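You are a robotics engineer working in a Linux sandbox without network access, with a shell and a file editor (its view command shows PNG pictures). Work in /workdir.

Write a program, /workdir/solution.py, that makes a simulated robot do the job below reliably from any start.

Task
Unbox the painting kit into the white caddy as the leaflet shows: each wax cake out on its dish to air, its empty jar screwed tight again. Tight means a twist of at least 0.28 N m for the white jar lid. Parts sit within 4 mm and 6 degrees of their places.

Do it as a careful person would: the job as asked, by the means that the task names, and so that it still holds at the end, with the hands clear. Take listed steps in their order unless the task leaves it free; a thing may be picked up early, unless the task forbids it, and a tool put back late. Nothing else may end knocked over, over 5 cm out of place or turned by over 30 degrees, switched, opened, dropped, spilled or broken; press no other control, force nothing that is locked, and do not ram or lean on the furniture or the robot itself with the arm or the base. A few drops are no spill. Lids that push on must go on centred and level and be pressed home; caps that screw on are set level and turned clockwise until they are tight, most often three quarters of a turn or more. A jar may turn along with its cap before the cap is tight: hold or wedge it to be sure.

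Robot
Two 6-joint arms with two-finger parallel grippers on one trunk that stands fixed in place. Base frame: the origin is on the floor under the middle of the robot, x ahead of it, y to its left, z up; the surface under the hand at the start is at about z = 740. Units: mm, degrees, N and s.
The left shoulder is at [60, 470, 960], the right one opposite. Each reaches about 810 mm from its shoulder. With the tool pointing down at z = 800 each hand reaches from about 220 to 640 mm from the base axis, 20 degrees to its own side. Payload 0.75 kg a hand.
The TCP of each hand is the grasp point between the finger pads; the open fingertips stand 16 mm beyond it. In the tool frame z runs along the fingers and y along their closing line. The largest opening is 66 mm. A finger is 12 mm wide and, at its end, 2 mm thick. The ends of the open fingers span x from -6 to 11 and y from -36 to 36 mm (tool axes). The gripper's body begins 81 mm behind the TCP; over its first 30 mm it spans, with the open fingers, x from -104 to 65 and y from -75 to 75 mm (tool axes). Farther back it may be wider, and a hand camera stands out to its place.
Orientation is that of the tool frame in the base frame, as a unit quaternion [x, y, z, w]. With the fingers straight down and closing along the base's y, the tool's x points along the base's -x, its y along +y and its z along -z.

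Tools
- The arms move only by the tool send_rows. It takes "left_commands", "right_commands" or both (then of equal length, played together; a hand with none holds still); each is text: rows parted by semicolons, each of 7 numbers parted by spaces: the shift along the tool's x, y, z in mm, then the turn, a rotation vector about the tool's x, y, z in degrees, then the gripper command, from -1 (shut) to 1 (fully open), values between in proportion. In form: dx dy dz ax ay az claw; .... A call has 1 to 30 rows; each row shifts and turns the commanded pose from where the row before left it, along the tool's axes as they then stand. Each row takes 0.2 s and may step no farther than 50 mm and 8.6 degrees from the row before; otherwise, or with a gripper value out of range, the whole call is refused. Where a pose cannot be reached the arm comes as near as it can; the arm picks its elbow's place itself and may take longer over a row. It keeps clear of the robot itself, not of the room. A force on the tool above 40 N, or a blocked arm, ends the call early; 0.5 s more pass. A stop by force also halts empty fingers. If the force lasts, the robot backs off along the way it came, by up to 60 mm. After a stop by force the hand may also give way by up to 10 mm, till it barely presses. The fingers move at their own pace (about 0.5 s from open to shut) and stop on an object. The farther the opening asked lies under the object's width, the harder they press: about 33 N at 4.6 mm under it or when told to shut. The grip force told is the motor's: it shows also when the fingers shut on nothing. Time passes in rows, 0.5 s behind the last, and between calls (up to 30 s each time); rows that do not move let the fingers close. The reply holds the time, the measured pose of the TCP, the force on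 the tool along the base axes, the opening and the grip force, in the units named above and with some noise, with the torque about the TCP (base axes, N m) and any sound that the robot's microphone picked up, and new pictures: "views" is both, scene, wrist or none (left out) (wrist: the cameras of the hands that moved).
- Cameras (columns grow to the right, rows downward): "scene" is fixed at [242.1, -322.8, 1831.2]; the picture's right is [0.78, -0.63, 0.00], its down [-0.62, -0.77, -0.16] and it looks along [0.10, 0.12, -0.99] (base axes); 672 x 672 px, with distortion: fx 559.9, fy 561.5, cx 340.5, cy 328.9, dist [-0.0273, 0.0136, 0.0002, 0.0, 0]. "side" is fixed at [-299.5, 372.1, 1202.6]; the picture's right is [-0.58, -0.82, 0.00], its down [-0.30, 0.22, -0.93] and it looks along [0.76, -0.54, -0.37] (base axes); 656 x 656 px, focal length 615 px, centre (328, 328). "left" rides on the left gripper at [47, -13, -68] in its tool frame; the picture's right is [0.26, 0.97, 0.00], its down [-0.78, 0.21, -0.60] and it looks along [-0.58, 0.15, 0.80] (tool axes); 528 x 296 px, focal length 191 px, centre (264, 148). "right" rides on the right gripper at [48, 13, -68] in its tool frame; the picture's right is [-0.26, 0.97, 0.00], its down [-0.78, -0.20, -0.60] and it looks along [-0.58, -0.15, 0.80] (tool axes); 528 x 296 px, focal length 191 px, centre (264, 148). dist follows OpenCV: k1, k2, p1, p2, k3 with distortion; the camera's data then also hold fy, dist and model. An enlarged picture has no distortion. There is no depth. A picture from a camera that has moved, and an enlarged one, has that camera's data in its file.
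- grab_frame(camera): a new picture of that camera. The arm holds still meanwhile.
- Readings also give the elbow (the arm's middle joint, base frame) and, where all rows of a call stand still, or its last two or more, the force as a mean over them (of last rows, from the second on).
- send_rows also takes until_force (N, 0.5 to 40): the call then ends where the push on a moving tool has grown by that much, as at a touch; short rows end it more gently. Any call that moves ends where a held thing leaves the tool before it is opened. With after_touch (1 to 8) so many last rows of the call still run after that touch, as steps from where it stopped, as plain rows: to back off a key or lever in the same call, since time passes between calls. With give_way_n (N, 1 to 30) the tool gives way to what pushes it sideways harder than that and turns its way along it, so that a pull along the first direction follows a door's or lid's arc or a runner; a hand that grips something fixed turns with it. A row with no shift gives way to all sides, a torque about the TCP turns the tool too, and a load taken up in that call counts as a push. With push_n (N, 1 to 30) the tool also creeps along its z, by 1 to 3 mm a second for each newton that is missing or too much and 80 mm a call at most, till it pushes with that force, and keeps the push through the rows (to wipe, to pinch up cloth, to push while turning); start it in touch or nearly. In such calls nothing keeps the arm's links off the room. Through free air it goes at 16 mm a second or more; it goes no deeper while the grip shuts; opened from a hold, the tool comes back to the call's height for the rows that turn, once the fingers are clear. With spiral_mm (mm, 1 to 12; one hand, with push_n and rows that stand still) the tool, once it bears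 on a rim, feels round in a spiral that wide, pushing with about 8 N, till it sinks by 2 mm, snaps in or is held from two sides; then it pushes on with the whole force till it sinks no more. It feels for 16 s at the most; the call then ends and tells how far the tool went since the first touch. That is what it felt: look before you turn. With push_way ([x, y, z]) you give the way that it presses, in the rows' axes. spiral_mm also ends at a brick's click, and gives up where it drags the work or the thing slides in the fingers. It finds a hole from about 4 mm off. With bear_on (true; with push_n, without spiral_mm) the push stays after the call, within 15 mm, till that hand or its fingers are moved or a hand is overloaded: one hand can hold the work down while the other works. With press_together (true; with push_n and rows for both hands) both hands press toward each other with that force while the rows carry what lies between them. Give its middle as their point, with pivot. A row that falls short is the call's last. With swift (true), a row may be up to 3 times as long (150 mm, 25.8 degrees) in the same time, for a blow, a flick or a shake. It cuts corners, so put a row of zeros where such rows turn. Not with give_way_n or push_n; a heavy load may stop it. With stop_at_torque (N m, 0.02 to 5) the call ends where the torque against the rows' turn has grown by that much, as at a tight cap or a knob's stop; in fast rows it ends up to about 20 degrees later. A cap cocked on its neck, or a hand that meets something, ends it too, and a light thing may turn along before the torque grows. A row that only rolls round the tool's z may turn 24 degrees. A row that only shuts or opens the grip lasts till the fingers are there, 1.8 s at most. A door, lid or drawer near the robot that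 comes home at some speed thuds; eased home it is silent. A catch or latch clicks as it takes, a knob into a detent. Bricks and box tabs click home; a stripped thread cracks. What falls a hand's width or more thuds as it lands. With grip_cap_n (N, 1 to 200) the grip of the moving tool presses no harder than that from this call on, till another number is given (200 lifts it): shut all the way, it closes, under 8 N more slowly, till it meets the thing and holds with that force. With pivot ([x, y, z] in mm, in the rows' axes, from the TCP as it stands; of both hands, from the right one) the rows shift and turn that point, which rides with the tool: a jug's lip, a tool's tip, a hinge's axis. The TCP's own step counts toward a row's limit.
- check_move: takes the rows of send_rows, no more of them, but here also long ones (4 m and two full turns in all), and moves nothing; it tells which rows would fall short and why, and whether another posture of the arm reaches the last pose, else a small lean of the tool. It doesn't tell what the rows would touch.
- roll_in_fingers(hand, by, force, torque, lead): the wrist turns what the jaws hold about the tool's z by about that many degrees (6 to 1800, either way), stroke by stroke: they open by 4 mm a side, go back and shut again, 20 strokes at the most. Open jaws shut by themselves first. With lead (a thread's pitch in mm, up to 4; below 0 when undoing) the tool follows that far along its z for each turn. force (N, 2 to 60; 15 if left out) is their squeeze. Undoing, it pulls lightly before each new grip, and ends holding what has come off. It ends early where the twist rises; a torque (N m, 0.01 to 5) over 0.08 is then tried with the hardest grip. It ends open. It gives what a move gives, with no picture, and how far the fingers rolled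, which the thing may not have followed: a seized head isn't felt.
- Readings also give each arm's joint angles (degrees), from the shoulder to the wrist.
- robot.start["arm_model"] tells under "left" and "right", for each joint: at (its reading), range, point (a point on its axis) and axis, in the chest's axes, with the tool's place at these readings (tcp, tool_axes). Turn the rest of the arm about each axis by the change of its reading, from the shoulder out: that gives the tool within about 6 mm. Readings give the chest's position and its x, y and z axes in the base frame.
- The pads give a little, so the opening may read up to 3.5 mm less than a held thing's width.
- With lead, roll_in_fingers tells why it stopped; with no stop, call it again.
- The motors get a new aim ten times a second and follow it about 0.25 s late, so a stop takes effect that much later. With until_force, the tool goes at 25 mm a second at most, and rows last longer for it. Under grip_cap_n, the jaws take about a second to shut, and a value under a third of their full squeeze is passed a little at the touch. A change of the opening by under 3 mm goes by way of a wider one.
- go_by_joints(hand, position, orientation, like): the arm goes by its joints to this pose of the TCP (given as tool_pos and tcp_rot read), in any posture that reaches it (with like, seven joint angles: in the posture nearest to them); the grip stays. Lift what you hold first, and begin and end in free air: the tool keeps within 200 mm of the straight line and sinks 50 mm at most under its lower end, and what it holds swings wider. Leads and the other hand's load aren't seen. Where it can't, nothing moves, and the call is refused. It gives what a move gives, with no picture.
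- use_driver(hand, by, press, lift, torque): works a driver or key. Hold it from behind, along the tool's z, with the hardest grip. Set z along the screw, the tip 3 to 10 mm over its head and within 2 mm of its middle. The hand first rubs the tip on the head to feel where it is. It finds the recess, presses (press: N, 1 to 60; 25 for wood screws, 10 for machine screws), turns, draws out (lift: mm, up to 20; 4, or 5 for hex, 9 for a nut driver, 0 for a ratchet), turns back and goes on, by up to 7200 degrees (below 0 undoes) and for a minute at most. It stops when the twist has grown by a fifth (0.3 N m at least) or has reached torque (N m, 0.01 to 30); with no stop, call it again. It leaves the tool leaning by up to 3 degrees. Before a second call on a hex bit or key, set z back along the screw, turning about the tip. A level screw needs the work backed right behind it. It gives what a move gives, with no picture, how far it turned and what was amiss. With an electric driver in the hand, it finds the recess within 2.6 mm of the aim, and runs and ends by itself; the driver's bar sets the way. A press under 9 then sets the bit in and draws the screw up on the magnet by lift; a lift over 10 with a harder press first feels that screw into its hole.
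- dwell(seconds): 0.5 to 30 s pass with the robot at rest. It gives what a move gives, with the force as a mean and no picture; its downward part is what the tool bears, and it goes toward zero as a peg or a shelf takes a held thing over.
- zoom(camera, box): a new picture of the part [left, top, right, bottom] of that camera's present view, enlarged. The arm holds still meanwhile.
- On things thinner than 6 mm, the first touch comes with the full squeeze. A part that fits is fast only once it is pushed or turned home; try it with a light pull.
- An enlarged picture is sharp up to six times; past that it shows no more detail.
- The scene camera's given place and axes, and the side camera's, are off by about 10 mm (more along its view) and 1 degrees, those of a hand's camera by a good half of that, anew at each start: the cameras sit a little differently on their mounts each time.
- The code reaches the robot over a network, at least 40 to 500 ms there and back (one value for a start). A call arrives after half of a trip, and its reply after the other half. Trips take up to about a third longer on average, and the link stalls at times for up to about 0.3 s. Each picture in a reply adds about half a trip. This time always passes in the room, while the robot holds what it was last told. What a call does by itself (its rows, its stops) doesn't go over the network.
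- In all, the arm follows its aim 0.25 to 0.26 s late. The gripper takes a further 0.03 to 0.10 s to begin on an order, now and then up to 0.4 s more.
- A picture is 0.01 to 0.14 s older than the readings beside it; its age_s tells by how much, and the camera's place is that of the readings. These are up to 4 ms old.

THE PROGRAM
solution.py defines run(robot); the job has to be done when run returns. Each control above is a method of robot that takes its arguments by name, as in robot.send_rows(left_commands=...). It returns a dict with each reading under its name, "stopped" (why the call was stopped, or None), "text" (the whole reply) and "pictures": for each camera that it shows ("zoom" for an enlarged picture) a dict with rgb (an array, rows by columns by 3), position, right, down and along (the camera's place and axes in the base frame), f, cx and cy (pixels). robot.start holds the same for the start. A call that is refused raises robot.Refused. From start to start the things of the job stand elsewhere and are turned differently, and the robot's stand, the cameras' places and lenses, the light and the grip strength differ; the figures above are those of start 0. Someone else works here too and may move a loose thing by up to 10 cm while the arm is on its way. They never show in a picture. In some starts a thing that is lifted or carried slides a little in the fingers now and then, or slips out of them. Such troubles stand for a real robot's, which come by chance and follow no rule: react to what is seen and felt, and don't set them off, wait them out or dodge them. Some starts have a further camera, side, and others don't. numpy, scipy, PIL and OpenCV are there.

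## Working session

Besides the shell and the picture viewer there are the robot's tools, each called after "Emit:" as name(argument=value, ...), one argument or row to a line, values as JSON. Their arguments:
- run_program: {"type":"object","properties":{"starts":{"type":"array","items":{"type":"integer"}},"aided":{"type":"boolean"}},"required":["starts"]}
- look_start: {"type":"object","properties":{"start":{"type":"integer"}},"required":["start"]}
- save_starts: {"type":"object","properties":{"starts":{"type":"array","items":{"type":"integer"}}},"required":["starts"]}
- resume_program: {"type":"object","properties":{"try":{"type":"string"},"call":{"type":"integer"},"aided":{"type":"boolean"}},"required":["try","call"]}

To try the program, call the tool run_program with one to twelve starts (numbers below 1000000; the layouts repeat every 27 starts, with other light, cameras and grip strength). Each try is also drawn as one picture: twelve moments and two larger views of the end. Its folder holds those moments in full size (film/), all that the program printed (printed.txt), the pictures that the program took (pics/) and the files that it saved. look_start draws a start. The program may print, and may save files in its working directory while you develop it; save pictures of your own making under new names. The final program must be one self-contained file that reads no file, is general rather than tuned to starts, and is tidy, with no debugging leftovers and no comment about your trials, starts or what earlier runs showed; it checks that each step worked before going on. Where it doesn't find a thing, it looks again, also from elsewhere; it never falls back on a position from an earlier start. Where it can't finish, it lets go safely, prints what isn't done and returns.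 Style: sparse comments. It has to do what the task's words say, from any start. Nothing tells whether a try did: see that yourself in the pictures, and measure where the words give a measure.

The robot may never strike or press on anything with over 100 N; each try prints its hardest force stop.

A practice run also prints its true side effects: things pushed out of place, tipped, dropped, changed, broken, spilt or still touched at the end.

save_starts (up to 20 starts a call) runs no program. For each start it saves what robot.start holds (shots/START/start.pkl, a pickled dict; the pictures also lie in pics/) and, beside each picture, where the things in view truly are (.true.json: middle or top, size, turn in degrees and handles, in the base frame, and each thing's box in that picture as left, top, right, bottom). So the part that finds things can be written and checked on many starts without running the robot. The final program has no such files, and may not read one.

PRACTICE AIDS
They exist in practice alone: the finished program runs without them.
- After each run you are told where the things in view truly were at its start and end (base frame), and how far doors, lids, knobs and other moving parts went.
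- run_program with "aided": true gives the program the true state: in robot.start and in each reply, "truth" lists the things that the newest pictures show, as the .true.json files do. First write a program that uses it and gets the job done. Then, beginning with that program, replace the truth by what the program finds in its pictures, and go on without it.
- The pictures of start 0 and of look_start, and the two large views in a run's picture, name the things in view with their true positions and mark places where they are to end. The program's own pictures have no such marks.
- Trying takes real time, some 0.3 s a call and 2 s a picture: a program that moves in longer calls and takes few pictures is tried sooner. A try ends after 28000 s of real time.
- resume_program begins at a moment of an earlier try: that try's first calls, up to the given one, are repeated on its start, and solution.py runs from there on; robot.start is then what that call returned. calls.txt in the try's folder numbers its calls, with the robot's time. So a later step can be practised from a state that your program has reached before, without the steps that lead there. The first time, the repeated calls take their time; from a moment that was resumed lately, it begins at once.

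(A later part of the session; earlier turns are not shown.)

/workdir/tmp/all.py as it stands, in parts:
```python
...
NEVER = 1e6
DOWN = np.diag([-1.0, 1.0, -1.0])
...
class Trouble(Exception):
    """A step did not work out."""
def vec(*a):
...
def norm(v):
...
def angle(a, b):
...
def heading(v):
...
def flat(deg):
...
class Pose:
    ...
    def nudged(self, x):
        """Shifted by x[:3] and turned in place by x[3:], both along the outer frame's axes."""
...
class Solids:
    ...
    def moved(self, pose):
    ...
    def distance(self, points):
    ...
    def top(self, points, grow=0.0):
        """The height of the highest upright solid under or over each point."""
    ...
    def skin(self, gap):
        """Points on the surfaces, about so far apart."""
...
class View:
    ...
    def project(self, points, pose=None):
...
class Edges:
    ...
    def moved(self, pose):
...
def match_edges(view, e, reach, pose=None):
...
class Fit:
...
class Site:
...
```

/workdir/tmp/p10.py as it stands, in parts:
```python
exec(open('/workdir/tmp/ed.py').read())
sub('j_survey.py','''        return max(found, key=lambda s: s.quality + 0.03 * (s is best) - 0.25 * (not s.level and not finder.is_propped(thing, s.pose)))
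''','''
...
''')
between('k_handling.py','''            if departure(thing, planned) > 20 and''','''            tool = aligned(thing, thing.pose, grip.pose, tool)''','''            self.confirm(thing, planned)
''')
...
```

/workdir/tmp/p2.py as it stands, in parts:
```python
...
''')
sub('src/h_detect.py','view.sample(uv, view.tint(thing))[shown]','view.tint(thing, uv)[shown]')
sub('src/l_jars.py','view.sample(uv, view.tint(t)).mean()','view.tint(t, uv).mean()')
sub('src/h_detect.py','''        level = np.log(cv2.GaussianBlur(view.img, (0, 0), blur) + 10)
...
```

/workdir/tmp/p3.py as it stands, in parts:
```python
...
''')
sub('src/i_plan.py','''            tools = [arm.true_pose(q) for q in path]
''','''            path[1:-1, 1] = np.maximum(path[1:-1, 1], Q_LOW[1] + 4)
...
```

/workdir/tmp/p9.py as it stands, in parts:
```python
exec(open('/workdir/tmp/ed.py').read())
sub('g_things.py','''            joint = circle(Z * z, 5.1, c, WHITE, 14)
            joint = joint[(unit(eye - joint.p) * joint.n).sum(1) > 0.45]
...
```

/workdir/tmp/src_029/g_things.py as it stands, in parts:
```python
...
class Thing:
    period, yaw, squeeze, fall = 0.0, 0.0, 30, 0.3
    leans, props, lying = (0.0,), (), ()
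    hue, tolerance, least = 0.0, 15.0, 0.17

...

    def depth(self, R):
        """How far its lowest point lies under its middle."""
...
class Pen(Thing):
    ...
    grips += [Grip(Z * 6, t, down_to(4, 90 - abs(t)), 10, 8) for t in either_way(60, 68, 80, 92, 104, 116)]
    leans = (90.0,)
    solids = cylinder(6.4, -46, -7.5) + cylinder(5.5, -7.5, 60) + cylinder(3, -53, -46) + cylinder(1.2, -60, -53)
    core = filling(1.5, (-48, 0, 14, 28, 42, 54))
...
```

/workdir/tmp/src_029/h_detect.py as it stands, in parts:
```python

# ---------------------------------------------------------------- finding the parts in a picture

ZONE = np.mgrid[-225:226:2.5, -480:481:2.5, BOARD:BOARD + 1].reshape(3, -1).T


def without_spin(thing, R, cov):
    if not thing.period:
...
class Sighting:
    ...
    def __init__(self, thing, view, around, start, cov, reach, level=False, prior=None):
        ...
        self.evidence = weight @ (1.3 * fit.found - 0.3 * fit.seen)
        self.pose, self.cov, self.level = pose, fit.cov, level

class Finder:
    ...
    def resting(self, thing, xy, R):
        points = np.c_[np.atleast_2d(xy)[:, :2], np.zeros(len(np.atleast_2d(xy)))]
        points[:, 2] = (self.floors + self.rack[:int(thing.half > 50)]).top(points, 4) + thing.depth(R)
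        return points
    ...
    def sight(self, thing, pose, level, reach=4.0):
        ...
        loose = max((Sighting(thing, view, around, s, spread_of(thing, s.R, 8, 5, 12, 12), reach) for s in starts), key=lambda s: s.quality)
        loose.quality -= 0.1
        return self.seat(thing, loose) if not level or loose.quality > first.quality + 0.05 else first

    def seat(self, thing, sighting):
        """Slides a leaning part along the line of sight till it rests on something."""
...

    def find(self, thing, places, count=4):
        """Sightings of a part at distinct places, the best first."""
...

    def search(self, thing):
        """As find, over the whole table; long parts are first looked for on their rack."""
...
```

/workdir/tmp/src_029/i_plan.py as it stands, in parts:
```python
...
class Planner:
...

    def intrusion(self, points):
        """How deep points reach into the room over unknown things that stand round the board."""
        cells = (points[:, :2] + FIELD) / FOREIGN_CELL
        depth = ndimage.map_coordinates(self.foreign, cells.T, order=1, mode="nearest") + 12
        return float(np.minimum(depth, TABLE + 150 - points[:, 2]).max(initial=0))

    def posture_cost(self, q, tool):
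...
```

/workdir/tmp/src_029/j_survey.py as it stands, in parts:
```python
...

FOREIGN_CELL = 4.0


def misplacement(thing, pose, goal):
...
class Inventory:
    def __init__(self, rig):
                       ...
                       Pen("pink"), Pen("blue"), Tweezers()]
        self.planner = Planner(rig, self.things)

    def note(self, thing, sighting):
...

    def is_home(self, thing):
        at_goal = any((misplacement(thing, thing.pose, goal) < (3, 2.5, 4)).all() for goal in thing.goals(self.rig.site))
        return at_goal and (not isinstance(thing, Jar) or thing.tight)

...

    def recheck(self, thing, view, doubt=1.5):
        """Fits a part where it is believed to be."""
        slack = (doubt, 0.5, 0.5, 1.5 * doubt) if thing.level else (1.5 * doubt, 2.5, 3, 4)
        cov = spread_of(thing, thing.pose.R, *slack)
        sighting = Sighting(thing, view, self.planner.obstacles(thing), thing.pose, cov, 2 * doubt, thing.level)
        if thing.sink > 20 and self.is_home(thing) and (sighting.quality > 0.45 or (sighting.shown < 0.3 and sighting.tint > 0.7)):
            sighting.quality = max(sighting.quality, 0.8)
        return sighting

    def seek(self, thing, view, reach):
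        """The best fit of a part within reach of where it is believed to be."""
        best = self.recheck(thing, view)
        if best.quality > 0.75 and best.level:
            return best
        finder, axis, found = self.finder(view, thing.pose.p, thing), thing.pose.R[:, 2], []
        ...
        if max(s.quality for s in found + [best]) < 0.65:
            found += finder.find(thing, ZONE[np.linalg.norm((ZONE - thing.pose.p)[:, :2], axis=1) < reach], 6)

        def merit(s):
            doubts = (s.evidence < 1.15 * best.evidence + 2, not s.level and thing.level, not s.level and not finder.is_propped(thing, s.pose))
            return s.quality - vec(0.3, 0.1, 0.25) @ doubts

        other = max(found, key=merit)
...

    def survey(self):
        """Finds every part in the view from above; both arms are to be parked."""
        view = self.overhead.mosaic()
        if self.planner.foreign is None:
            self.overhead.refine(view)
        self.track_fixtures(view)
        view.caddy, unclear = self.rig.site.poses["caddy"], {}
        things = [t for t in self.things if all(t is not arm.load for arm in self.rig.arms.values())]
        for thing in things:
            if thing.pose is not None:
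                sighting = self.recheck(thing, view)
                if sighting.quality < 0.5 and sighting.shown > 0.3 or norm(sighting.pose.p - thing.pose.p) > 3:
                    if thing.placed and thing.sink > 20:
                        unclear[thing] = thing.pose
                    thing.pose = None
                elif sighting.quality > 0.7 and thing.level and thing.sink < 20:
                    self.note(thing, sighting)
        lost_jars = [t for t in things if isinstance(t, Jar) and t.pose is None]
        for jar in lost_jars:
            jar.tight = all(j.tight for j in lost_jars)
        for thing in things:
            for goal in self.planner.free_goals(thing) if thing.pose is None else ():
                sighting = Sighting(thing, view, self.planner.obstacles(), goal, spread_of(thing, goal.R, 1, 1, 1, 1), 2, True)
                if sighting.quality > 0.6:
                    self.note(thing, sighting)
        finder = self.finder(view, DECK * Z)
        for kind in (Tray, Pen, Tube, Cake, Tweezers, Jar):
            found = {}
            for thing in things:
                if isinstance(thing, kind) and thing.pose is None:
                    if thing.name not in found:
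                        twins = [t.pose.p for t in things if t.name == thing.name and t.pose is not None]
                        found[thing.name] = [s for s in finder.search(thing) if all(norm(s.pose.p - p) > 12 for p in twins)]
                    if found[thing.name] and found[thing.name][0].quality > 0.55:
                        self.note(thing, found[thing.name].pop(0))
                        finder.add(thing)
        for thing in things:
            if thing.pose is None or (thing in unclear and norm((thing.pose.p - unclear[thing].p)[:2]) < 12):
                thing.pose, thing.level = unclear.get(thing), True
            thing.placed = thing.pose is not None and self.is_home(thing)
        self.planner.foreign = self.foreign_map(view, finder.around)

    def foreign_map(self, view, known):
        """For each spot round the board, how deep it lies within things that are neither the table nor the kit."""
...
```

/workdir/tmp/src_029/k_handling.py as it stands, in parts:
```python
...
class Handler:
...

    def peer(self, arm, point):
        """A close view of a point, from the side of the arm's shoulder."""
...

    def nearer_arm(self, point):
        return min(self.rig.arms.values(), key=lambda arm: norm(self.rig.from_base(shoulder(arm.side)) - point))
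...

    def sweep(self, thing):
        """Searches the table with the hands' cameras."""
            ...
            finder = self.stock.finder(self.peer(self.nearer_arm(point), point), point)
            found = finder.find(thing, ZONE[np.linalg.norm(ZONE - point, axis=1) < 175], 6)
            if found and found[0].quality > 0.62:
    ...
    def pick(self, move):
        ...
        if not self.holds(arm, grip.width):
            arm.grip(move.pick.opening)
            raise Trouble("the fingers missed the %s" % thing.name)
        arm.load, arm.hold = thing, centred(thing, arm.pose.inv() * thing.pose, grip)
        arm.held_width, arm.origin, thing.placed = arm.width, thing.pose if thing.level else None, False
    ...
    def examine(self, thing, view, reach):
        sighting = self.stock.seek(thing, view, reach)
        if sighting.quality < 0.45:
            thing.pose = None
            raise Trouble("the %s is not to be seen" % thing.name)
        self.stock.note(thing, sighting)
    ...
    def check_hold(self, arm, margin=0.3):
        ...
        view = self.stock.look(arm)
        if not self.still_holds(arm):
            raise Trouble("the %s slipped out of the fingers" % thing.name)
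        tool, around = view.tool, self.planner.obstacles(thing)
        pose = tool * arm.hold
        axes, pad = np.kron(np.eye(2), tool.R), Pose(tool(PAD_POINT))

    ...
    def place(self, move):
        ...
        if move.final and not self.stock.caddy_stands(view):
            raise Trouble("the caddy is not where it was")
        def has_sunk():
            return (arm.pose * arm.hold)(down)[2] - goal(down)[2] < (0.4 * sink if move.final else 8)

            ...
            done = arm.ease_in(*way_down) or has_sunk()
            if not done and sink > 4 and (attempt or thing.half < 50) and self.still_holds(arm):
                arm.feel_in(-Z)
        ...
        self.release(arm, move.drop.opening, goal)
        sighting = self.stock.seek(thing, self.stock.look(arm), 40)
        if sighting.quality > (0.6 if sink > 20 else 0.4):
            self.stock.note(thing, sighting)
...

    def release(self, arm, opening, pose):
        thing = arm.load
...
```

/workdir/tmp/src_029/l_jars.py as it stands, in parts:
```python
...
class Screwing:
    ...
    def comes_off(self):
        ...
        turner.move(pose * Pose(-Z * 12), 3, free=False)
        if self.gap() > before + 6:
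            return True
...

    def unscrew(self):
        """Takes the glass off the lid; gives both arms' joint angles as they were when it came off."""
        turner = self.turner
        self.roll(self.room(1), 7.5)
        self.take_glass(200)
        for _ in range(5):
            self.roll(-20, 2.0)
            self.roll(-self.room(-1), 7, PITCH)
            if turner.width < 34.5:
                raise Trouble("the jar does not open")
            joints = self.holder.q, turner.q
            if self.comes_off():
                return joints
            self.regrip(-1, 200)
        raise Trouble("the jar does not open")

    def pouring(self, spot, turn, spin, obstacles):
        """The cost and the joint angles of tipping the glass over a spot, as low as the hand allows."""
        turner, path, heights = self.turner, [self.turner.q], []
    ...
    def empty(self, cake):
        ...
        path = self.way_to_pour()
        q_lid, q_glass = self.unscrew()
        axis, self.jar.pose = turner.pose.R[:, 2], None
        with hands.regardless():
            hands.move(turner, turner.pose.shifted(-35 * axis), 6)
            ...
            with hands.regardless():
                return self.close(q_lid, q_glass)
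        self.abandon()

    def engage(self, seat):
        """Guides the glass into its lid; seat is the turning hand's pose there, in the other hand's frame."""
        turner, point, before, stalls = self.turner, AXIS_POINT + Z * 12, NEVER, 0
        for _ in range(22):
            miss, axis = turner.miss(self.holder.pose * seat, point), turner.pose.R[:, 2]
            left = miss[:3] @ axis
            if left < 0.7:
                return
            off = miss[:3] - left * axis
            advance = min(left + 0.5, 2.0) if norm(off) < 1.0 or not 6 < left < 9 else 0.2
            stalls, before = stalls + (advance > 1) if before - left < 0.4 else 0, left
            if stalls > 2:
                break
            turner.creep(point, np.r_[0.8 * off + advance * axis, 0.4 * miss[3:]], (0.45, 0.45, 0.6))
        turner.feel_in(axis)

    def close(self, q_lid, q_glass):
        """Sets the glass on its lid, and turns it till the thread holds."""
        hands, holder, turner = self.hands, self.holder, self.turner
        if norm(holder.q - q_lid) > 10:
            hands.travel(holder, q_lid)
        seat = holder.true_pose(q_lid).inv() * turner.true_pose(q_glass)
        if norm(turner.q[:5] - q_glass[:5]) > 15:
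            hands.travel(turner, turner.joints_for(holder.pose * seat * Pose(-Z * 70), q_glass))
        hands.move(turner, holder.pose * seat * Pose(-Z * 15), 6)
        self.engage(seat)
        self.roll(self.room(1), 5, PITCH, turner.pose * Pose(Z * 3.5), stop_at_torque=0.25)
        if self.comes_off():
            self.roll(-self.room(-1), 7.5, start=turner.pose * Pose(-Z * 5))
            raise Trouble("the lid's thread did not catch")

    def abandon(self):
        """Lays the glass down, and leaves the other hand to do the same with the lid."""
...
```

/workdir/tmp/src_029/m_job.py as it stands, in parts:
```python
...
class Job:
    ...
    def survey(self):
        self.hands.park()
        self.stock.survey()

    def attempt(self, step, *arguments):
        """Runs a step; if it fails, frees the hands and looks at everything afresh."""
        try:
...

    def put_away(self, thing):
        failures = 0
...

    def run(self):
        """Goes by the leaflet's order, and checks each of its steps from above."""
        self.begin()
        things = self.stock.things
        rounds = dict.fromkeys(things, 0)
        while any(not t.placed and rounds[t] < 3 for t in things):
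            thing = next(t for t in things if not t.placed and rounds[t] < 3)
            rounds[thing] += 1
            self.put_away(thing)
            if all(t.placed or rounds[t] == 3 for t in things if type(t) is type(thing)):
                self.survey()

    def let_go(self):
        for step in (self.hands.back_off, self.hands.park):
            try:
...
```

```bash
cd /workdir && cat > tmp/t44.py <<'E'
exec(open('/workdir/tmp/rv.py').read().split("if __name__")[0])
B=pickle.load(open('tmp/tw.pkl','rb'))
S=[]
for d,n,C,e,t in B:
    if e['load'] is None and t['tilt']==90 and abs(t['centre'][2]-774)<2 and norm(e['things'][10][0][0][:2]-(np.array(t['centre'])-C)[:2])<8:
        v,inv,e=view_at([e],1); p=Pose(np.array(t['centre'],float)-C,about_z(180+t['yaw']-90)@about_y(90)); p.p[2]=773.5
        if p.R[:,2]@Pose(*e['things'][10][0]).R[:,2]<0: p.R=about_z(180)@p.R
        S.append((d,n,v,inv,p))
print(len(S))
def fits():
    out=[]
    for d,n,v,inv,p in S:
        th=inv.things[10]; th.pose=p; th.level=True; out.append(inv.recheck(th,v))
    return out
if __name__=='__main__':
    F=fits(); R={0:[],1:[]}
    for (d,n,v,inv,p),s in zip(S,F):
        th=inv.things[10]; eye=s.pose.inv()(v.pose.p); e=th.outline(eye); m=e.moved(s.pose)
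        tg,nn,w,seen=match_edges(v,m,3); uv=v.project(m.p); per=((v.project(m.p+m.n)-uv)*nn).sum(1)
        r=np.where((w>0.3)&seen,((tg-uv)*nn).sum(1)/per,np.nan); r[~seen]=np.nan
        if eye[1]<0: r=np.r_[r[27:54],r[:27],r[54:]]; seen=np.r_[seen[27:54],seen[:27],seen[54:]]
        R[int(v.pose.p[2]<860)].append((r,seen))
        if len(sys.argv)>1: print(d,n,eye.round(),round(s.quality,2),s.pose.p-p.p)
    for k in R:
        r=np.array([a for a,b in R[k]]); sn=np.array([b for a,b in R[k]])
        print('close' if k else 'far',len(r))
        for name,sl in (('near',slice(0,27)),('away',slice(27,54)),('ends',slice(54,None))):
            print(name,'med',np.nanmedian(r[:,sl],0).round(1)); print('     sd ',np.nanstd(r[:,sl],0).round(1)); print('     got',((~np.isnan(r[:,sl])).sum(0)/np.maximum(sn[:,sl].sum(0),1)).round(1))
    print(np.mean([s.quality for s in F]),np.mean([s.pose.p-x[4].p for s,x in zip(F,S)],0))
E
python3 tmp/t44.py 2>&1 | grep -v Warn | tail -24; python3 tmp/t44.py 1 2>&1 | head -64 | awk 'NR%4<2'
```

```text
  print(name,'med',np.nanmedian(r[:,sl],0).round(1)); print('     sd ',np.nanstd(r[:,sl],0).round(1)); print('     got',((~np.isnan(r[:,sl])).sum(0)/np.maximum(sn[:,sl].sum(0),1)).round(1))
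  var = nanvar(a, axis=axis, dtype=dtype, out=out, ddof=ddof,
58
far 2
near med [-0.3 -0.2 -0.4 -0.3  0.  -0.1 -0.  -0.1 -0.1  0.6 -0.9 -0.7 -0.8 -0.5 -0.6 -0.6 -0.5 -0.5 -0.6 -0.6 -0.6 -0.5 -0.5 -0.5 -0.1 -0.2  nan]
     sd  [0.  0.  0.  0.  0.  0.  0.  0.  0.  0.  0.  0.2 0.1 0.  0.1 0.1 0.2 0.2 0.2 0.2 0.1 0.1 0.  0.1 0.  0.  nan]
     got [1. 1. 1. 1. 1. 1. 1. 1. 1. 1. 1. 1. 1. 1. 1. 1. 1. 1. 1. 1. 1. 1. 1. 1. 1. 1. 0.]
away med [ 0.   0.1 -0.1 -0.1 -0.1 -1.3 -0.3 -0.2 -0.2 -0.1 -0.1 -0.2  0.   0.   0.  -0.1 -0.  -0.  -0.  -0.1 -0.1 -0.1 -0.1 -0.1 -0.  -0.1 -0.1]
     sd  [0.  0.  0.2 0.3 0.2 1.1 0.1 0.1 0.1 0.  0.1 0.1 0.3 0.  0.1 0.  0.1 0.1 0.  0.  0.1 0.  0.  0.  0.  0.  0. ]
     got [1. 1. 1. 1. 1. 1. 1. 1. 1. 1. 1. 1. 1. 1. 1. 1. 1. 1. 1. 1. 1. 1. 1. 1. 1. 1. 1.]
ends med [ 0.1  0.1  0.1  0.1  0.   0.   0.1 -0.   nan  nan  nan  nan]
     sd  [0.  0.  0.  0.  0.  0.1 0.1 0.1 nan nan nan nan]
     got [1. 1. 1. 1. 1. 1. 1. 1. 0. 0. 0. 0.]
close 56
near med [ 0.4  0.3  0.4  0.2  0.1  0.1  0.  -0.  -0.   0.4  0.1  0.  -0.2 -0.5 -0.4 -0.1 -0.3 -0.3 -0.3 -0.4 -0.3 -0.2 -0.2 -0.1 -0.1 -0.   0. ]
     sd  [0.8 0.5 0.6 0.3 0.3 0.3 0.3 0.2 0.2 0.5 0.6 0.5 0.6 0.6 0.5 0.4 0.4 0.4 0.4 0.4 0.4 0.4 0.3 0.4 0.4 0.3 0.2]
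     got [1. 1. 1. 1. 1. 1. 1. 1. 1. 1. 1. 1. 1. 1. 1. 1. 1. 1. 1. 1. 1. 1. 1. 1. 1. 1. 1.]
away med [ 0.5  0.5  0.5  0.4  0.2 -1.5 -0.1 -0.1 -0.1 -0.1 -0.   0.1  0.2  0.2  0.2  0.1  0.1  0.  -0.1 -0.1 -0.1 -0.1 -0.1 -0.1 -0.1 -0.1  0. ]
     sd  [1.6 1.6 1.5 1.4 1.4 2.4 0.8 0.5 0.4 0.3 0.3 0.8 0.6 0.5 0.7 0.5 0.4 0.3 0.2 0.1 0.2 0.2 0.2 0.2 0.2 0.3 0.4]
     got [1. 1. 1. 1. 1. 1. 1. 1. 1. 1. 1. 1. 1. 1. 1. 1. 1. 1. 1. 1. 1. 1. 1. 1. 1. 1. 1.]
ends med [ 0.   0.   0.  -0.  -0.  -0.  -0.  -0.2 -0.  -0.  -0.  -0. ]
     sd  [0.6 0.5 0.5 0.5 0.4 0.4 3.2 3.3 0.  0.2 0.2 0. ]
     got [1. 1. 1. 1. 1. 1. 1. 1. 1. 1. 1. 1.]
0.8496581595751128 [ 0.51 -0.13  0.1 ]
/workdir/tmp/t44.py:28: RuntimeWarning: All-NaN slice encountered
  var = nanvar(a, axis=axis, dtype=dtype, out=out, ddof=ddof,
58
026_start34 402 [-67.  -8.  84.] 0.91 [ 0.99 -0.76  0.17]
026_start34 406 [-34. -11.  81.] 0.72 [ 1.   -0.8   0.33]
026_start42 370 [-64. -12. 104.] 0.94 [ 0.22 -0.23 -0.04]
026_start42 373 [-31. -12. 107.] 0.84 [ 1.45 -0.59  0.3 ]
026_start44 360 [-61.  -6.  81.] 0.91 [ 0.11 -0.99  0.13]
026_start44 365 [-30. -11.  81.] 0.86 [-0.01 -1.48  0.19]
027_start33 351 [-55. -10.  95.] 0.94 [ 0.3  -0.31 -0.04]
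027_start33 354 [-23. -12.  94.] 0.95 [ 0.64 -0.3   0.47]
027_start41 399 [-68. -10.  96.] 0.91 [0.56 1.   0.03]
027_start41 402 [-33.  -9.  97.] 0.95 [1.66 0.85 0.14]
027_start47 351 [-64.  -9.  86.] 0.94 [-0.03  2.06 -0.08]
027_start47 355 [-30. -11.  88.] 0.77 [1.15 1.36 0.05]
027_start50 333 [-60. -13.  88.] 0.83 [ 0.14 -0.39 -0.02]
027_start50 337 [-27. -13.  89.] 0.7 [ 0.75 -0.84  0.  ]
028_start33 402 [-56. -16.  96.] 0.75 [0.3  0.07 0.11]
028_start33 406 [-23. -12.  95.] 0.87 [ 1.17 -0.13  0.54]
028_start46 376 [-71.  -9.  90.] 0.95 [ 0.29 -0.18 -0.02]
028_start46 380 [-37. -11.  89.] 0.85 [ 0.37 -0.57 -0.06]
028_start51 442 [-50. -10.  92.] 0.93 [ 0.18 -0.12 -0.09]
028_start51 445 [-14. -12.  91.] 0.86 [ 0.21 -0.96  0.01]
029_start55 380 [-65.  -6. 106.] 0.92 [0.6  0.39 0.18]
029_start55 383 [-32.  -5. 104.] 0.96 [1.35 0.4  0.5 ]
029_start57 383 [-58. -12.  91.] 0.93 [ 0.02 -0.38 -0.06]
029_start57 388 [-24. -11.  91.] 0.81 [ 1.07 -0.83  0.2 ]
029_start59 411 [-58. -18.  97.] 0.74 [ 0.11 -0.19  0.07]
029_start59 416 [-26. -20.  95.] 0.77 [-0.39  0.07  0.22]
029_start79 403 [-96. -18.  84.] 0.94 [ 0.28 -0.59 -0.04]
029_start79 407 [-61. -19.  87.] 0.61 [ 1.33 -1.65  0.08]
far 2
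```

```bash
cd /workdir && cat > tmp/p1.py <<'E'
exec(open('/workdir/tmp/ed.py').read())
f='l_jars'
import os
print(open('/workdir/tmp/ed.py').read())
E
python3 tmp/p1.py; ls exp; cat build.sh; cat exp/e14.py
```

```text
def sub(f,a,b,n=1):
    f='/workdir/src/'+f if '/' not in f else f
    s=open(f).read(); assert s.count(a)>=1,(f,a); open(f,'w').write(s.replace(a,b) if n==0 else s.replace(a,b,n))
def between(f,a,b,new):
    f='/workdir/src/'+f if '/' not in f else f
    s=open(f).read(); i=s.index(a); j=s.index(b,i+1) if b else len(s); open(f,'w').write(s[:i]+new+s[j:])

base0.py
dbg.py
e1.py
e10.py
e11.py
e12.py
e13.py
e14.py
e2.py
e3.py
e4.py
e5.py
e6.py
e7.py
e8.py
e9.py
full.py
#!/bin/bash
# build.sh [extra files]: solution.py = src/[a-y]_*.py + extras (default src/z_main.py)
cd /workdir; cat src/[a-y]_*.py ${@:-src/z_main.py} > solution.py
@hook(Inventory,'shows_caddy')
def _(old,self,view,share):
    e=self.rig.site.edges(view,['caddy'],4); w,s=match_edges(view,e,1.5)[2:] if len(e) else (np.zeros(0),)*2
    say('  caddy',(w>0.3).sum(),s.sum(),share); return old(self,view,share)
SP={'n':0}
_ease=Arm.ease_in
def ease(self,target,point,depth,play):
    if isinstance(self.load,Tube) and depth>20 and self.load.colour=='blue' and SP['n']==0:
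        SP['n']=1
        r=_ease(self,target.shifted(vec(2.5,2.5,0)),point,depth,play)
        if not r:
            t=self.rig.time; self.feel_in(-Z,4); say('  FELT',self.rig.time-t,self.miss(target,point),self.force)
        else: return r
    return _ease(self,target,point,depth,play)
Arm.ease_in=ease
@guarded
def run(robot):
    job=Job(robot); job.begin()
    for t in job.stock.things[6:]: job.put_away(t)
    job.survey(); say('END',job.rig.time,len(LOG),[t.name for t in job.stock.things[6:] if not t.placed])
```

```bash
cd /workdir && cat > tmp/p1.py <<'E'
exec(open('/workdir/tmp/ed.py').read())
f='l_jars.py'
sub(f,"if self.gap() > before + 6:","if self.gap() > before + 3:")
between(f,"    def unscrew(self):","    def pouring(",'''    def unscrew(self):
        """Takes the glass off the lid; gives the turning hand's pose, seen from the other, at which the thread begins."""
        turner = self.turner
        self.roll(self.room(1), 7.5)
        self.take_glass(200)
        for _ in range(5):
            gap = self.gap()
            self.roll(-20, 2.0)
            self.roll(-self.room(-1), 7, PITCH)
            if turner.width < 34.5:
                break
            seat = self.holder.pose.inv() * turner.pose * Pose(Z * (self.gap() - gap - 0.8))
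            if self.comes_off():
                return seat
            self.regrip(-1, 200)
        raise Trouble("the jar does not open")

''')
sub(f,"""        q_lid, q_glass = self.unscrew()
        axis, self.jar.pose = turner.pose.R[:, 2], None
""","""        seat = self.unscrew()
        q_lid, q_glass, axis, self.jar.pose = holder.q, turner.q, turner.pose.R[:, 2], None
""")
sub(f,"return self.close(q_lid, q_glass)","return self.close(seat, q_lid, q_glass)")
between(f,"    def engage(self, seat):","    def abandon(",'''    def engage(self, seat):
        """Guides the glass into its lid; tells whether it got as far as the thread."""
        turner, point, before, stalls, waits = self.turner, AXIS_POINT + Z * 12, NEVER, 0, 0
        for _ in range(25):
            miss, axis = turner.miss(self.holder.pose * seat, point), turner.pose.R[:, 2]
            left = miss[:3] @ axis
            off, advance = miss[:3] - left * axis, min(left + 0.5, 2.0)
            if left < 0.7 or stalls > 2:
                break
            if 5 < left < 9 and norm(off) > 0.9 and waits < 5:
                advance, waits = 0.2, waits + 1
            stalls, before = stalls + (advance > 1) if before - left < 0.4 else 0, left
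            turner.creep(point, np.r_[0.8 * off + advance * axis, 0.4 * miss[3:]], (0.45, 0.45, 0.6))
        return left < 3

    def close(self, seat, q_lid, q_glass):
        """Sets the glass on its lid, and turns it till the thread holds."""
        hands, holder, turner = self.hands, self.holder, self.turner
        if norm(holder.q - q_lid) > 10:
            hands.travel(holder, q_lid)
        if norm(turner.q[:5] - q_glass[:5]) > 15:
            hands.travel(turner, turner.joints_for(holder.pose * seat * Pose(-Z * 70), q_glass))
        hands.move(turner, holder.pose * seat * Pose(-Z * 18), 6)
        if not self.engage(seat):
            turner.feel_in(turner.pose.R[:, 2])
            turner.settle(holder.pose * seat, (1.0, 1.0, 1.0), AXIS_POINT + Z * 12, 4)
        self.roll(self.room(1), 5, PITCH, holder.pose * seat * Pose(Z * 2.5), stop_at_torque=0.25)
        if self.comes_off():
            self.roll(-self.room(-1), 7.5, start=turner.pose * Pose(-Z * 5))
            raise Trouble("the lid's thread did not catch")

''')

f='h_detect.py'
sub(f,"""        loose.quality -= 0.1
        return self.seat(thing, loose) if not level or loose.quality > first.quality + 0.05 else first
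""","""        loose.quality -= 0.1
        leans = loose.quality > first.quality + 0.05 and thing.askew(loose.pose)
        return self.seat(thing, loose) if leans or not level else first
""")
sub(f,"""    def find(self, thing, places, count=4):""","""    def overlap(self, thing, pose):
        return -self.around.distance(pose(thing.solids.skin(4))).min()

    def find(self, thing, places, count=4):""")
between(f,"    def search(self, thing):",None,'''    def search(self, thing, places):
        """As find, over a wide area; long parts are first looked for on their rack."""
        found = self.find(thing, places[self.rack.top(places) > 0], 6) if thing.long else []
        return found if found and found[0].quality > 0.6 else self.find(thing, places, 10)
''')
sub(f,"self.rack[:int(thing.half > 50)]","self.rack[:int(thing.long)]")
sub(f,"ZONE = np.mgrid[-225:226:2.5, -480:481:2.5, BOARD:BOARD + 1].reshape(3, -1).T\n\n\n","")
sub(f,"finding the parts in a picture\n\n","finding the parts in a picture\n\n")

f='g_things.py'
sub(f,"    leans, props, lying = (0.0,), (), ()\n","    leans, props, lying, long = (0.0,), (), (), False\n")
sub(f,"    leans = (90.0,)\n","    leans, long = (90.0,), True\n",0)
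sub(f,'''    def depth(self, R):''','''    def askew(self, pose):
        return min(abs(angle(pose.R[:, 2], Z) - lean) for lean in self.leans) > 5

    def depth(self, R):''')
sub('i_plan.py',"thing.half > 50","thing.long",0)
sub('k_handling.py',"(attempt or thing.half < 50)","(attempt or not thing.long)")
sub('i_plan.py',"""    def intrusion(self, points):
        \"\"\"How deep points reach into the room over unknown things that stand round the board.\"\"\"
        cells = (points[:, :2] + FIELD) / FOREIGN_CELL
        depth = ndimage.map_coordinates(self.foreign, cells.T, order=1, mode="nearest") + 12
        return float(np.minimum(depth, TABLE + 150 - points[:, 2]).max(initial=0))
""","""    def within_foreign(self, points):
        return ndimage.map_coordinates(self.foreign, (points[:, :2] + FIELD).T / FOREIGN_CELL, order=1, mode="nearest")

    def intrusion(self, points):
        \"\"\"How deep points reach into the room over unknown things that stand round the board.\"\"\"
        return float(np.minimum(self.within_foreign(points) + 12, TABLE + 150 - points[:, 2]).max(initial=0))
""")

f='j_survey.py'
sub(f,"FOREIGN_CELL = 4.0\n","FOREIGN_CELL = 4.0\nZONE = np.mgrid[-225:226:2.5, -480:481:2.5, BOARD:BOARD + 1].reshape(3, -1).T\n")
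sub(f,"""        self.planner = Planner(rig, self.things)
""","""        self.planner, self.zone, self.decoys = Planner(rig, self.things), ZONE, []
""")
sub(f,"""    def is_home(self, thing):
        at_goal = any((misplacement(thing, thing.pose, goal) < (3, 2.5, 4)).all() for goal in thing.goals(self.rig.site))
""","""    def lose(self, thing):
        \"\"\"Takes a part as missing, and the place where it seemed to be as one that may deceive.\"\"\"
        self.decoys.append((thing.name, thing.pose.p))
        thing.pose, thing.placed = None, False

    def places_near(self, point, reach):
        return self.zone[np.linalg.norm((self.zone - point)[:, :2], axis=1) < reach]

    def is_home(self, thing):
        limits = 3, 2.5, 7 if thing.long else 4
        at_goal = any((misplacement(thing, thing.pose, goal) < limits).all() for goal in thing.goals(self.rig.site))
""")
between(f,"    def recheck(","    def seek(",'''    def recheck(self, thing, view, doubt=1.5):
        """Fits a part where it is believed to be; in its hole, a long part may lean a little."""
        slack = (doubt, 0.5, 0.5, 1.5 * doubt) if thing.level else (1.5 * doubt, 2.5, 3, 4)
        around, starts, sunk = self.planner.obstacles(thing), [thing.pose], thing.sink > 20 and self.is_home(thing)
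        if sunk and thing.long:
            slack, mouth = (doubt, 0.5, 1.2, 3), Pose(thing.pose(Z * (thing.sink - thing.half)))
            starts += [mouth.nudged(np.r_[0, 0, 0, 3 * flat(a)]) * mouth.inv() * thing.pose for a in range(0, 360, 90)]
        best = max((Sighting(thing, view, around, s, spread_of(thing, s.R, *slack), 2 * doubt, thing.level) for s in starts),
                   key=lambda s: s.evidence + 2 * (s.start is thing.pose))
        if sunk and thing.colour and (best.quality > 0.45 or (best.shown < 0.3 and best.tint > 0.7)):
            best.quality = max(best.quality, 0.8)
        return best

''')
sub('h_detect.py',"        self.pose, self.cov, self.level = pose, fit.cov, level","        self.start, self.pose, self.cov, self.level = start, pose, fit.cov, level")
sub(f,"found += finder.find(thing, ZONE[np.linalg.norm((ZONE - thing.pose.p)[:, :2], axis=1) < reach], 6)","found += finder.find(thing, self.places_near(thing.pose.p, reach), 6)")
sub(f,"""            doubts = (s.evidence < 1.15 * best.evidence + 2, not s.level and thing.level, not s.level and not finder.is_propped(thing, s.pose))
            return s.quality - vec(0.3, 0.1, 0.25) @ doubts
""","""            doubts = thing.level, not finder.is_propped(thing, s.pose), finder.overlap(thing, s.pose) > finder.overlap(thing, thing.pose) + 2.5
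            return s.quality - 0.3 * (s.evidence < 1.15 * best.evidence + 2) - (not s.level) * vec(0.1, 0.25, 0.25) @ doubts
""")
between(f,"    def survey(self):","    def foreign_map(",'''    def survey(self):
        """Finds every part in the view from above, both arms being parked; gives the sunk parts that do not show well."""
        view, first = self.overhead.mosaic(), self.planner.foreign is None
        if first:
            self.overhead.refine(view)
        self.track_fixtures(view)
        view.caddy, unclear = self.rig.site.poses["caddy"], []
        things = [t for t in self.things if all(t is not arm.load for arm in self.rig.arms.values())]
        for thing in things:
            if thing.pose is not None:
                sighting = self.recheck(thing, view)
                if sighting.quality < 0.5 and sighting.shown > 0.3 or norm(sighting.pose.p - thing.pose.p) > 3:
                    if thing.placed and thing.sink > 20:
                        unclear.append(thing)
                    else:
                        thing.pose = None
                elif sighting.quality > 0.7 and thing.level and thing.sink < 20:
                    self.note(thing, sighting)
        lost_jars = [t for t in things if isinstance(t, Jar) and t.pose is None]
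        for jar in lost_jars:
            jar.tight = all(j.tight for j in lost_jars)
        for thing in things:
            for goal in self.planner.free_goals(thing) if thing.pose is None and not thing.long else ():
                sighting = Sighting(thing, view, self.planner.obstacles(), goal, spread_of(thing, goal.R, 1, 1, 1, 1), 2, True)
                if sighting.quality > 0.6:
                    self.note(thing, sighting)
        finder = self.finder(view, DECK * Z)
        for kind in (Tray, Pen, Tube, Cake, Tweezers, Jar):
            found = {}
            for thing in things:
                if isinstance(thing, kind) and thing.pose is None:
                    if thing.name not in found:
                        found[thing.name] = self.search(finder, thing)
                    if found[thing.name]:
                        self.note(thing, found[thing.name].pop(0))
                        finder.add(thing)
        for thing in things:
            thing.placed = thing.pose is not None and self.is_home(thing)
        self.planner.foreign = self.foreign_map(view, finder.around)
        if first:
            self.zone = ZONE[self.planner.within_foreign(ZONE) < -4]
        return unclear

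    def search(self, finder, thing):
        """The believable sightings of a missing part, the best first."""
        twins = [t.pose.p for t in self.things if t.name == thing.name and t.pose is not None]
        found = [s for s in finder.search(thing, self.zone) if all(norm(s.pose.p - p) > 12 for p in twins)]
        for s in found:
            s.quality -= 0.1 * sum(name == thing.name and norm(s.pose.p - p) < 12 for name, p in self.decoys)
        return sorted((s for s in found if s.quality > 0.55), key=lambda s: -s.quality)

''')

f='k_handling.py'
between(f,"    def peer(","    def nearer_arm(",'''    def peer(self, arm, point, tilt=26, turn=0):
        """A close view of a point, from the side of the arm's shoulder."""
        self.use(arm)
        arm.opening = OPEN
        R = about_z(heading(self.rig.from_base(shoulder(arm.side)) - point) + turn) @ about_y(tilt) @ DOWN
        self.travel(arm, self.within_reach(arm, Pose(vec(*point[:2], max(point[2] + 12, 770)) - R @ (-11, 0, 160), R)))
        return self.stock.look(arm)

''')
sub(f,"finder.find(thing, ZONE[np.linalg.norm(ZONE - point, axis=1) < 175], 6)","finder.find(thing, self.stock.places_near(point, 175), 6)")
sub(f,'''    def sweep(self, thing):''','''    def verify(self, thing, view=None):
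        """Makes sure that a part is where it was left, if need be by views from other sides."""
        arm = self.active or self.nearer_arm(thing.pose.p)
        others = (self.peer(arm, thing.pose.p, tilt + 24 * thing.long, turn) for tilt, turn in ((30, 0), (22, 25), (22, -25)))
        for view in itertools.chain([view] if view else [], others):
            sighting = self.stock.seek(thing, view, 40)
            if sighting.quality > 0.55:
                self.stock.note(thing, sighting)
                thing.placed = self.stock.is_home(thing)
                return
        thing.pose, thing.placed = None, False
        raise Trouble("the %s is not where it should be" % thing.name)

    def sweep(self, thing):''')
sub(f,"""            arm.grip(move.pick.opening)
            raise""","""            arm.grip(move.pick.opening)
            self.stock.lose(thing)
            raise""")
sub(f,"""        if sighting.quality < 0.45:
            thing.pose = None
""","""        if sighting.quality < 0.45:
            self.stock.lose(thing)
""")
sub(f,"""            if not self.still_holds(arm):
                raise Trouble("the %s slipped out of the fingers" % thing.name)
            if done:
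                break
""","""            if done or not self.still_holds(arm):
                break
""")
between(f,"        sighting = self.stock.seek(thing, self.stock.look(arm), 40)\n","    def release(","        self.verify(thing, self.stock.look(arm))\n\n")
sub(f,"""            raise Trouble("the caddy is not where it was")
        def has_sunk""","""            raise Trouble("the caddy is not where it was")

        def has_sunk""")

f='m_job.py'
sub(f,"""        self.hands.park()
        self.stock.survey()
""","""        self.hands.park()
        for thing in self.stock.survey():
            with self.hands.regardless():
                self.hands.verify(thing)
""")
between(f,"    def find(","    def put_away(",'''    def uncover(self, cake):
        """Looks for a cake under the trays that lean and in the jars."""
        trays, jars = ([t for t in self.stock.things if isinstance(t, kind)] for kind in (Tray, Jar))
        for cover in trays + jars:
            if cake.pose is None and cover in trays and cover.pose is not None and not cover.placed:
                self.attempt(self.hands.inspect, cover)
            for _ in range(3):
                suspect = not cover.level if cover in trays else not cover.tight
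                if cake.pose is None and cover.pose is not None and suspect and self.attempt(self.set_aside, cover):
                    self.survey()

    def find(self, thing):
        """Looks for a missing part from above, then where it would not show from there, then all over from close by."""
        self.survey()
        if isinstance(thing, Cake):
            self.uncover(thing)
        elif thing.pose is None and thing.long:
            thing.pose, thing.level = thing.goals(self.rig.site)[0], True
            self.attempt(self.hands.verify, thing)
        if thing.pose is None:
            self.attempt(self.hands.sweep, thing)

''')
between(f,"    def run(self):","    def let_go(",'''    def run(self):
        """Goes by the leaflet's order and checks each of its steps from above; a second pass takes up what is left."""
        self.begin()
        things = self.stock.things
        for _ in range(2):
            rounds = dict.fromkeys(things, 2)
            while any(rounds[t] and not t.placed for t in things):
                thing = next(t for t in things if rounds[t] and not t.placed)
                rounds[thing] -= 1
                self.put_away(thing)
                if not any(rounds[t] and not t.placed for t in things if type(t) is type(thing)):
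                    self.survey()

''')
E
python3 tmp/p1.py && grep -n "ZONE\|half > 50\|half < 50" src/*.py tmp/t7.py tmp/t32.py tmp/lib.py | cut -c1-150; head -12 src/h_detect.py; cat tmp/t32.py
```

```text
src/j_survey.py:6:ZONE = np.mgrid[-225:226:2.5, -480:481:2.5, BOARD:BOARD + 1].reshape(3, -1).T
src/j_survey.py:21:        self.planner, self.zone, self.decoys = Planner(rig, self.things), ZONE, []
src/j_survey.py:166:            self.zone = ZONE[self.planner.within_foreign(ZONE) < -4]


# ---------------------------------------------------------------- finding the parts in a picture

def without_spin(thing, R, cov):
    if not thing.period:
        keep = np.eye(3) - np.outer(R[:, 2], R[:, 2])
        cov[3:, 3:] = keep @ cov[3:, 3:] @ keep + 1e-3 * np.eye(3)
    return cov


def spread_of(thing, R, shift, height, lean, turn):
# benchmark of seek on logged looks: t32.py build | run
exec(open('/workdir/tmp/rv.py').read().split("if __name__")[0])
import time,os
if sys.argv[1]=='build':
    B=[]
    for d in sorted(glob.glob('runs/02[4-9]*')):
        if not os.path.exists(d+'/log.pkl'): continue
        L=pickle.load(open(d+'/log.pkl','rb')); C=caddy_of(int(d.split('start')[1]))
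        for n,e in enumerate(L,1):
            if 'sights' in e and e['load'] is None and 'things' in e and e['r'].get('truth') and e['things'][e['sights'][0][0]][0]:
                B.append((d[5:],n,C,e))
    pickle.dump(B,open('tmp/seeks.pkl','wb')); print(len(B))
else:
    B=pickle.load(open('tmp/seeks.pkl','rb')); k,m=(int(a) for a in sys.argv[2:4]); t0=time.time(); bad=0
    for d,n,C,e in B[k::m]:
        v,inv,e=view_at([e],1); th=inv.things[e['sights'][0][0]]
        key={'jar':'wax jar','lilac tray':'tray','wax cake':'cake'}.get(th.noun,th.noun)
        c=[t for t in e['r']['truth'] if key in t['name'] and 'lid' not in t['name'] and (not th.colour or th.colour in t['name'])]
        if not c: continue
        t=min(c,key=lambda t:norm(np.array(t['centre'])-C-th.pose.p))
        def err(p): return norm(p.p-np.array(t['centre'])+C-p.R[:,2]*1.5*(th.noun=='jar')),abs(angle(p.R[:,2],Z)-t['tilt'])
        s=inv.seek(th,v,100); a,b=err(s.pose); r=inv.recheck(th,v)
        if a>2.6 or b>4 or s.quality<0.45:
            bad+=1; print(d[1:3],d[-2:],n,th.name,'prior %.0f/%.0f'%err(th.pose),'re q%.2f sh%.2f t%.2f seen%.2f ev%.0f'%(r.quality,r.share,r.tint,r.shown,r.evidence),'-> %.0f/%.0f'%(a,b),'same' if s.quality==r.quality else 'q%.2f sh%.2f t%.2f seen%.2f ev%.0f'%(s.quality,s.share,s.tint,s.shown,s.evidence))
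    print('bad',bad,'of',len(B[k::m]),'%.0fs'%(time.time()-t0))
```

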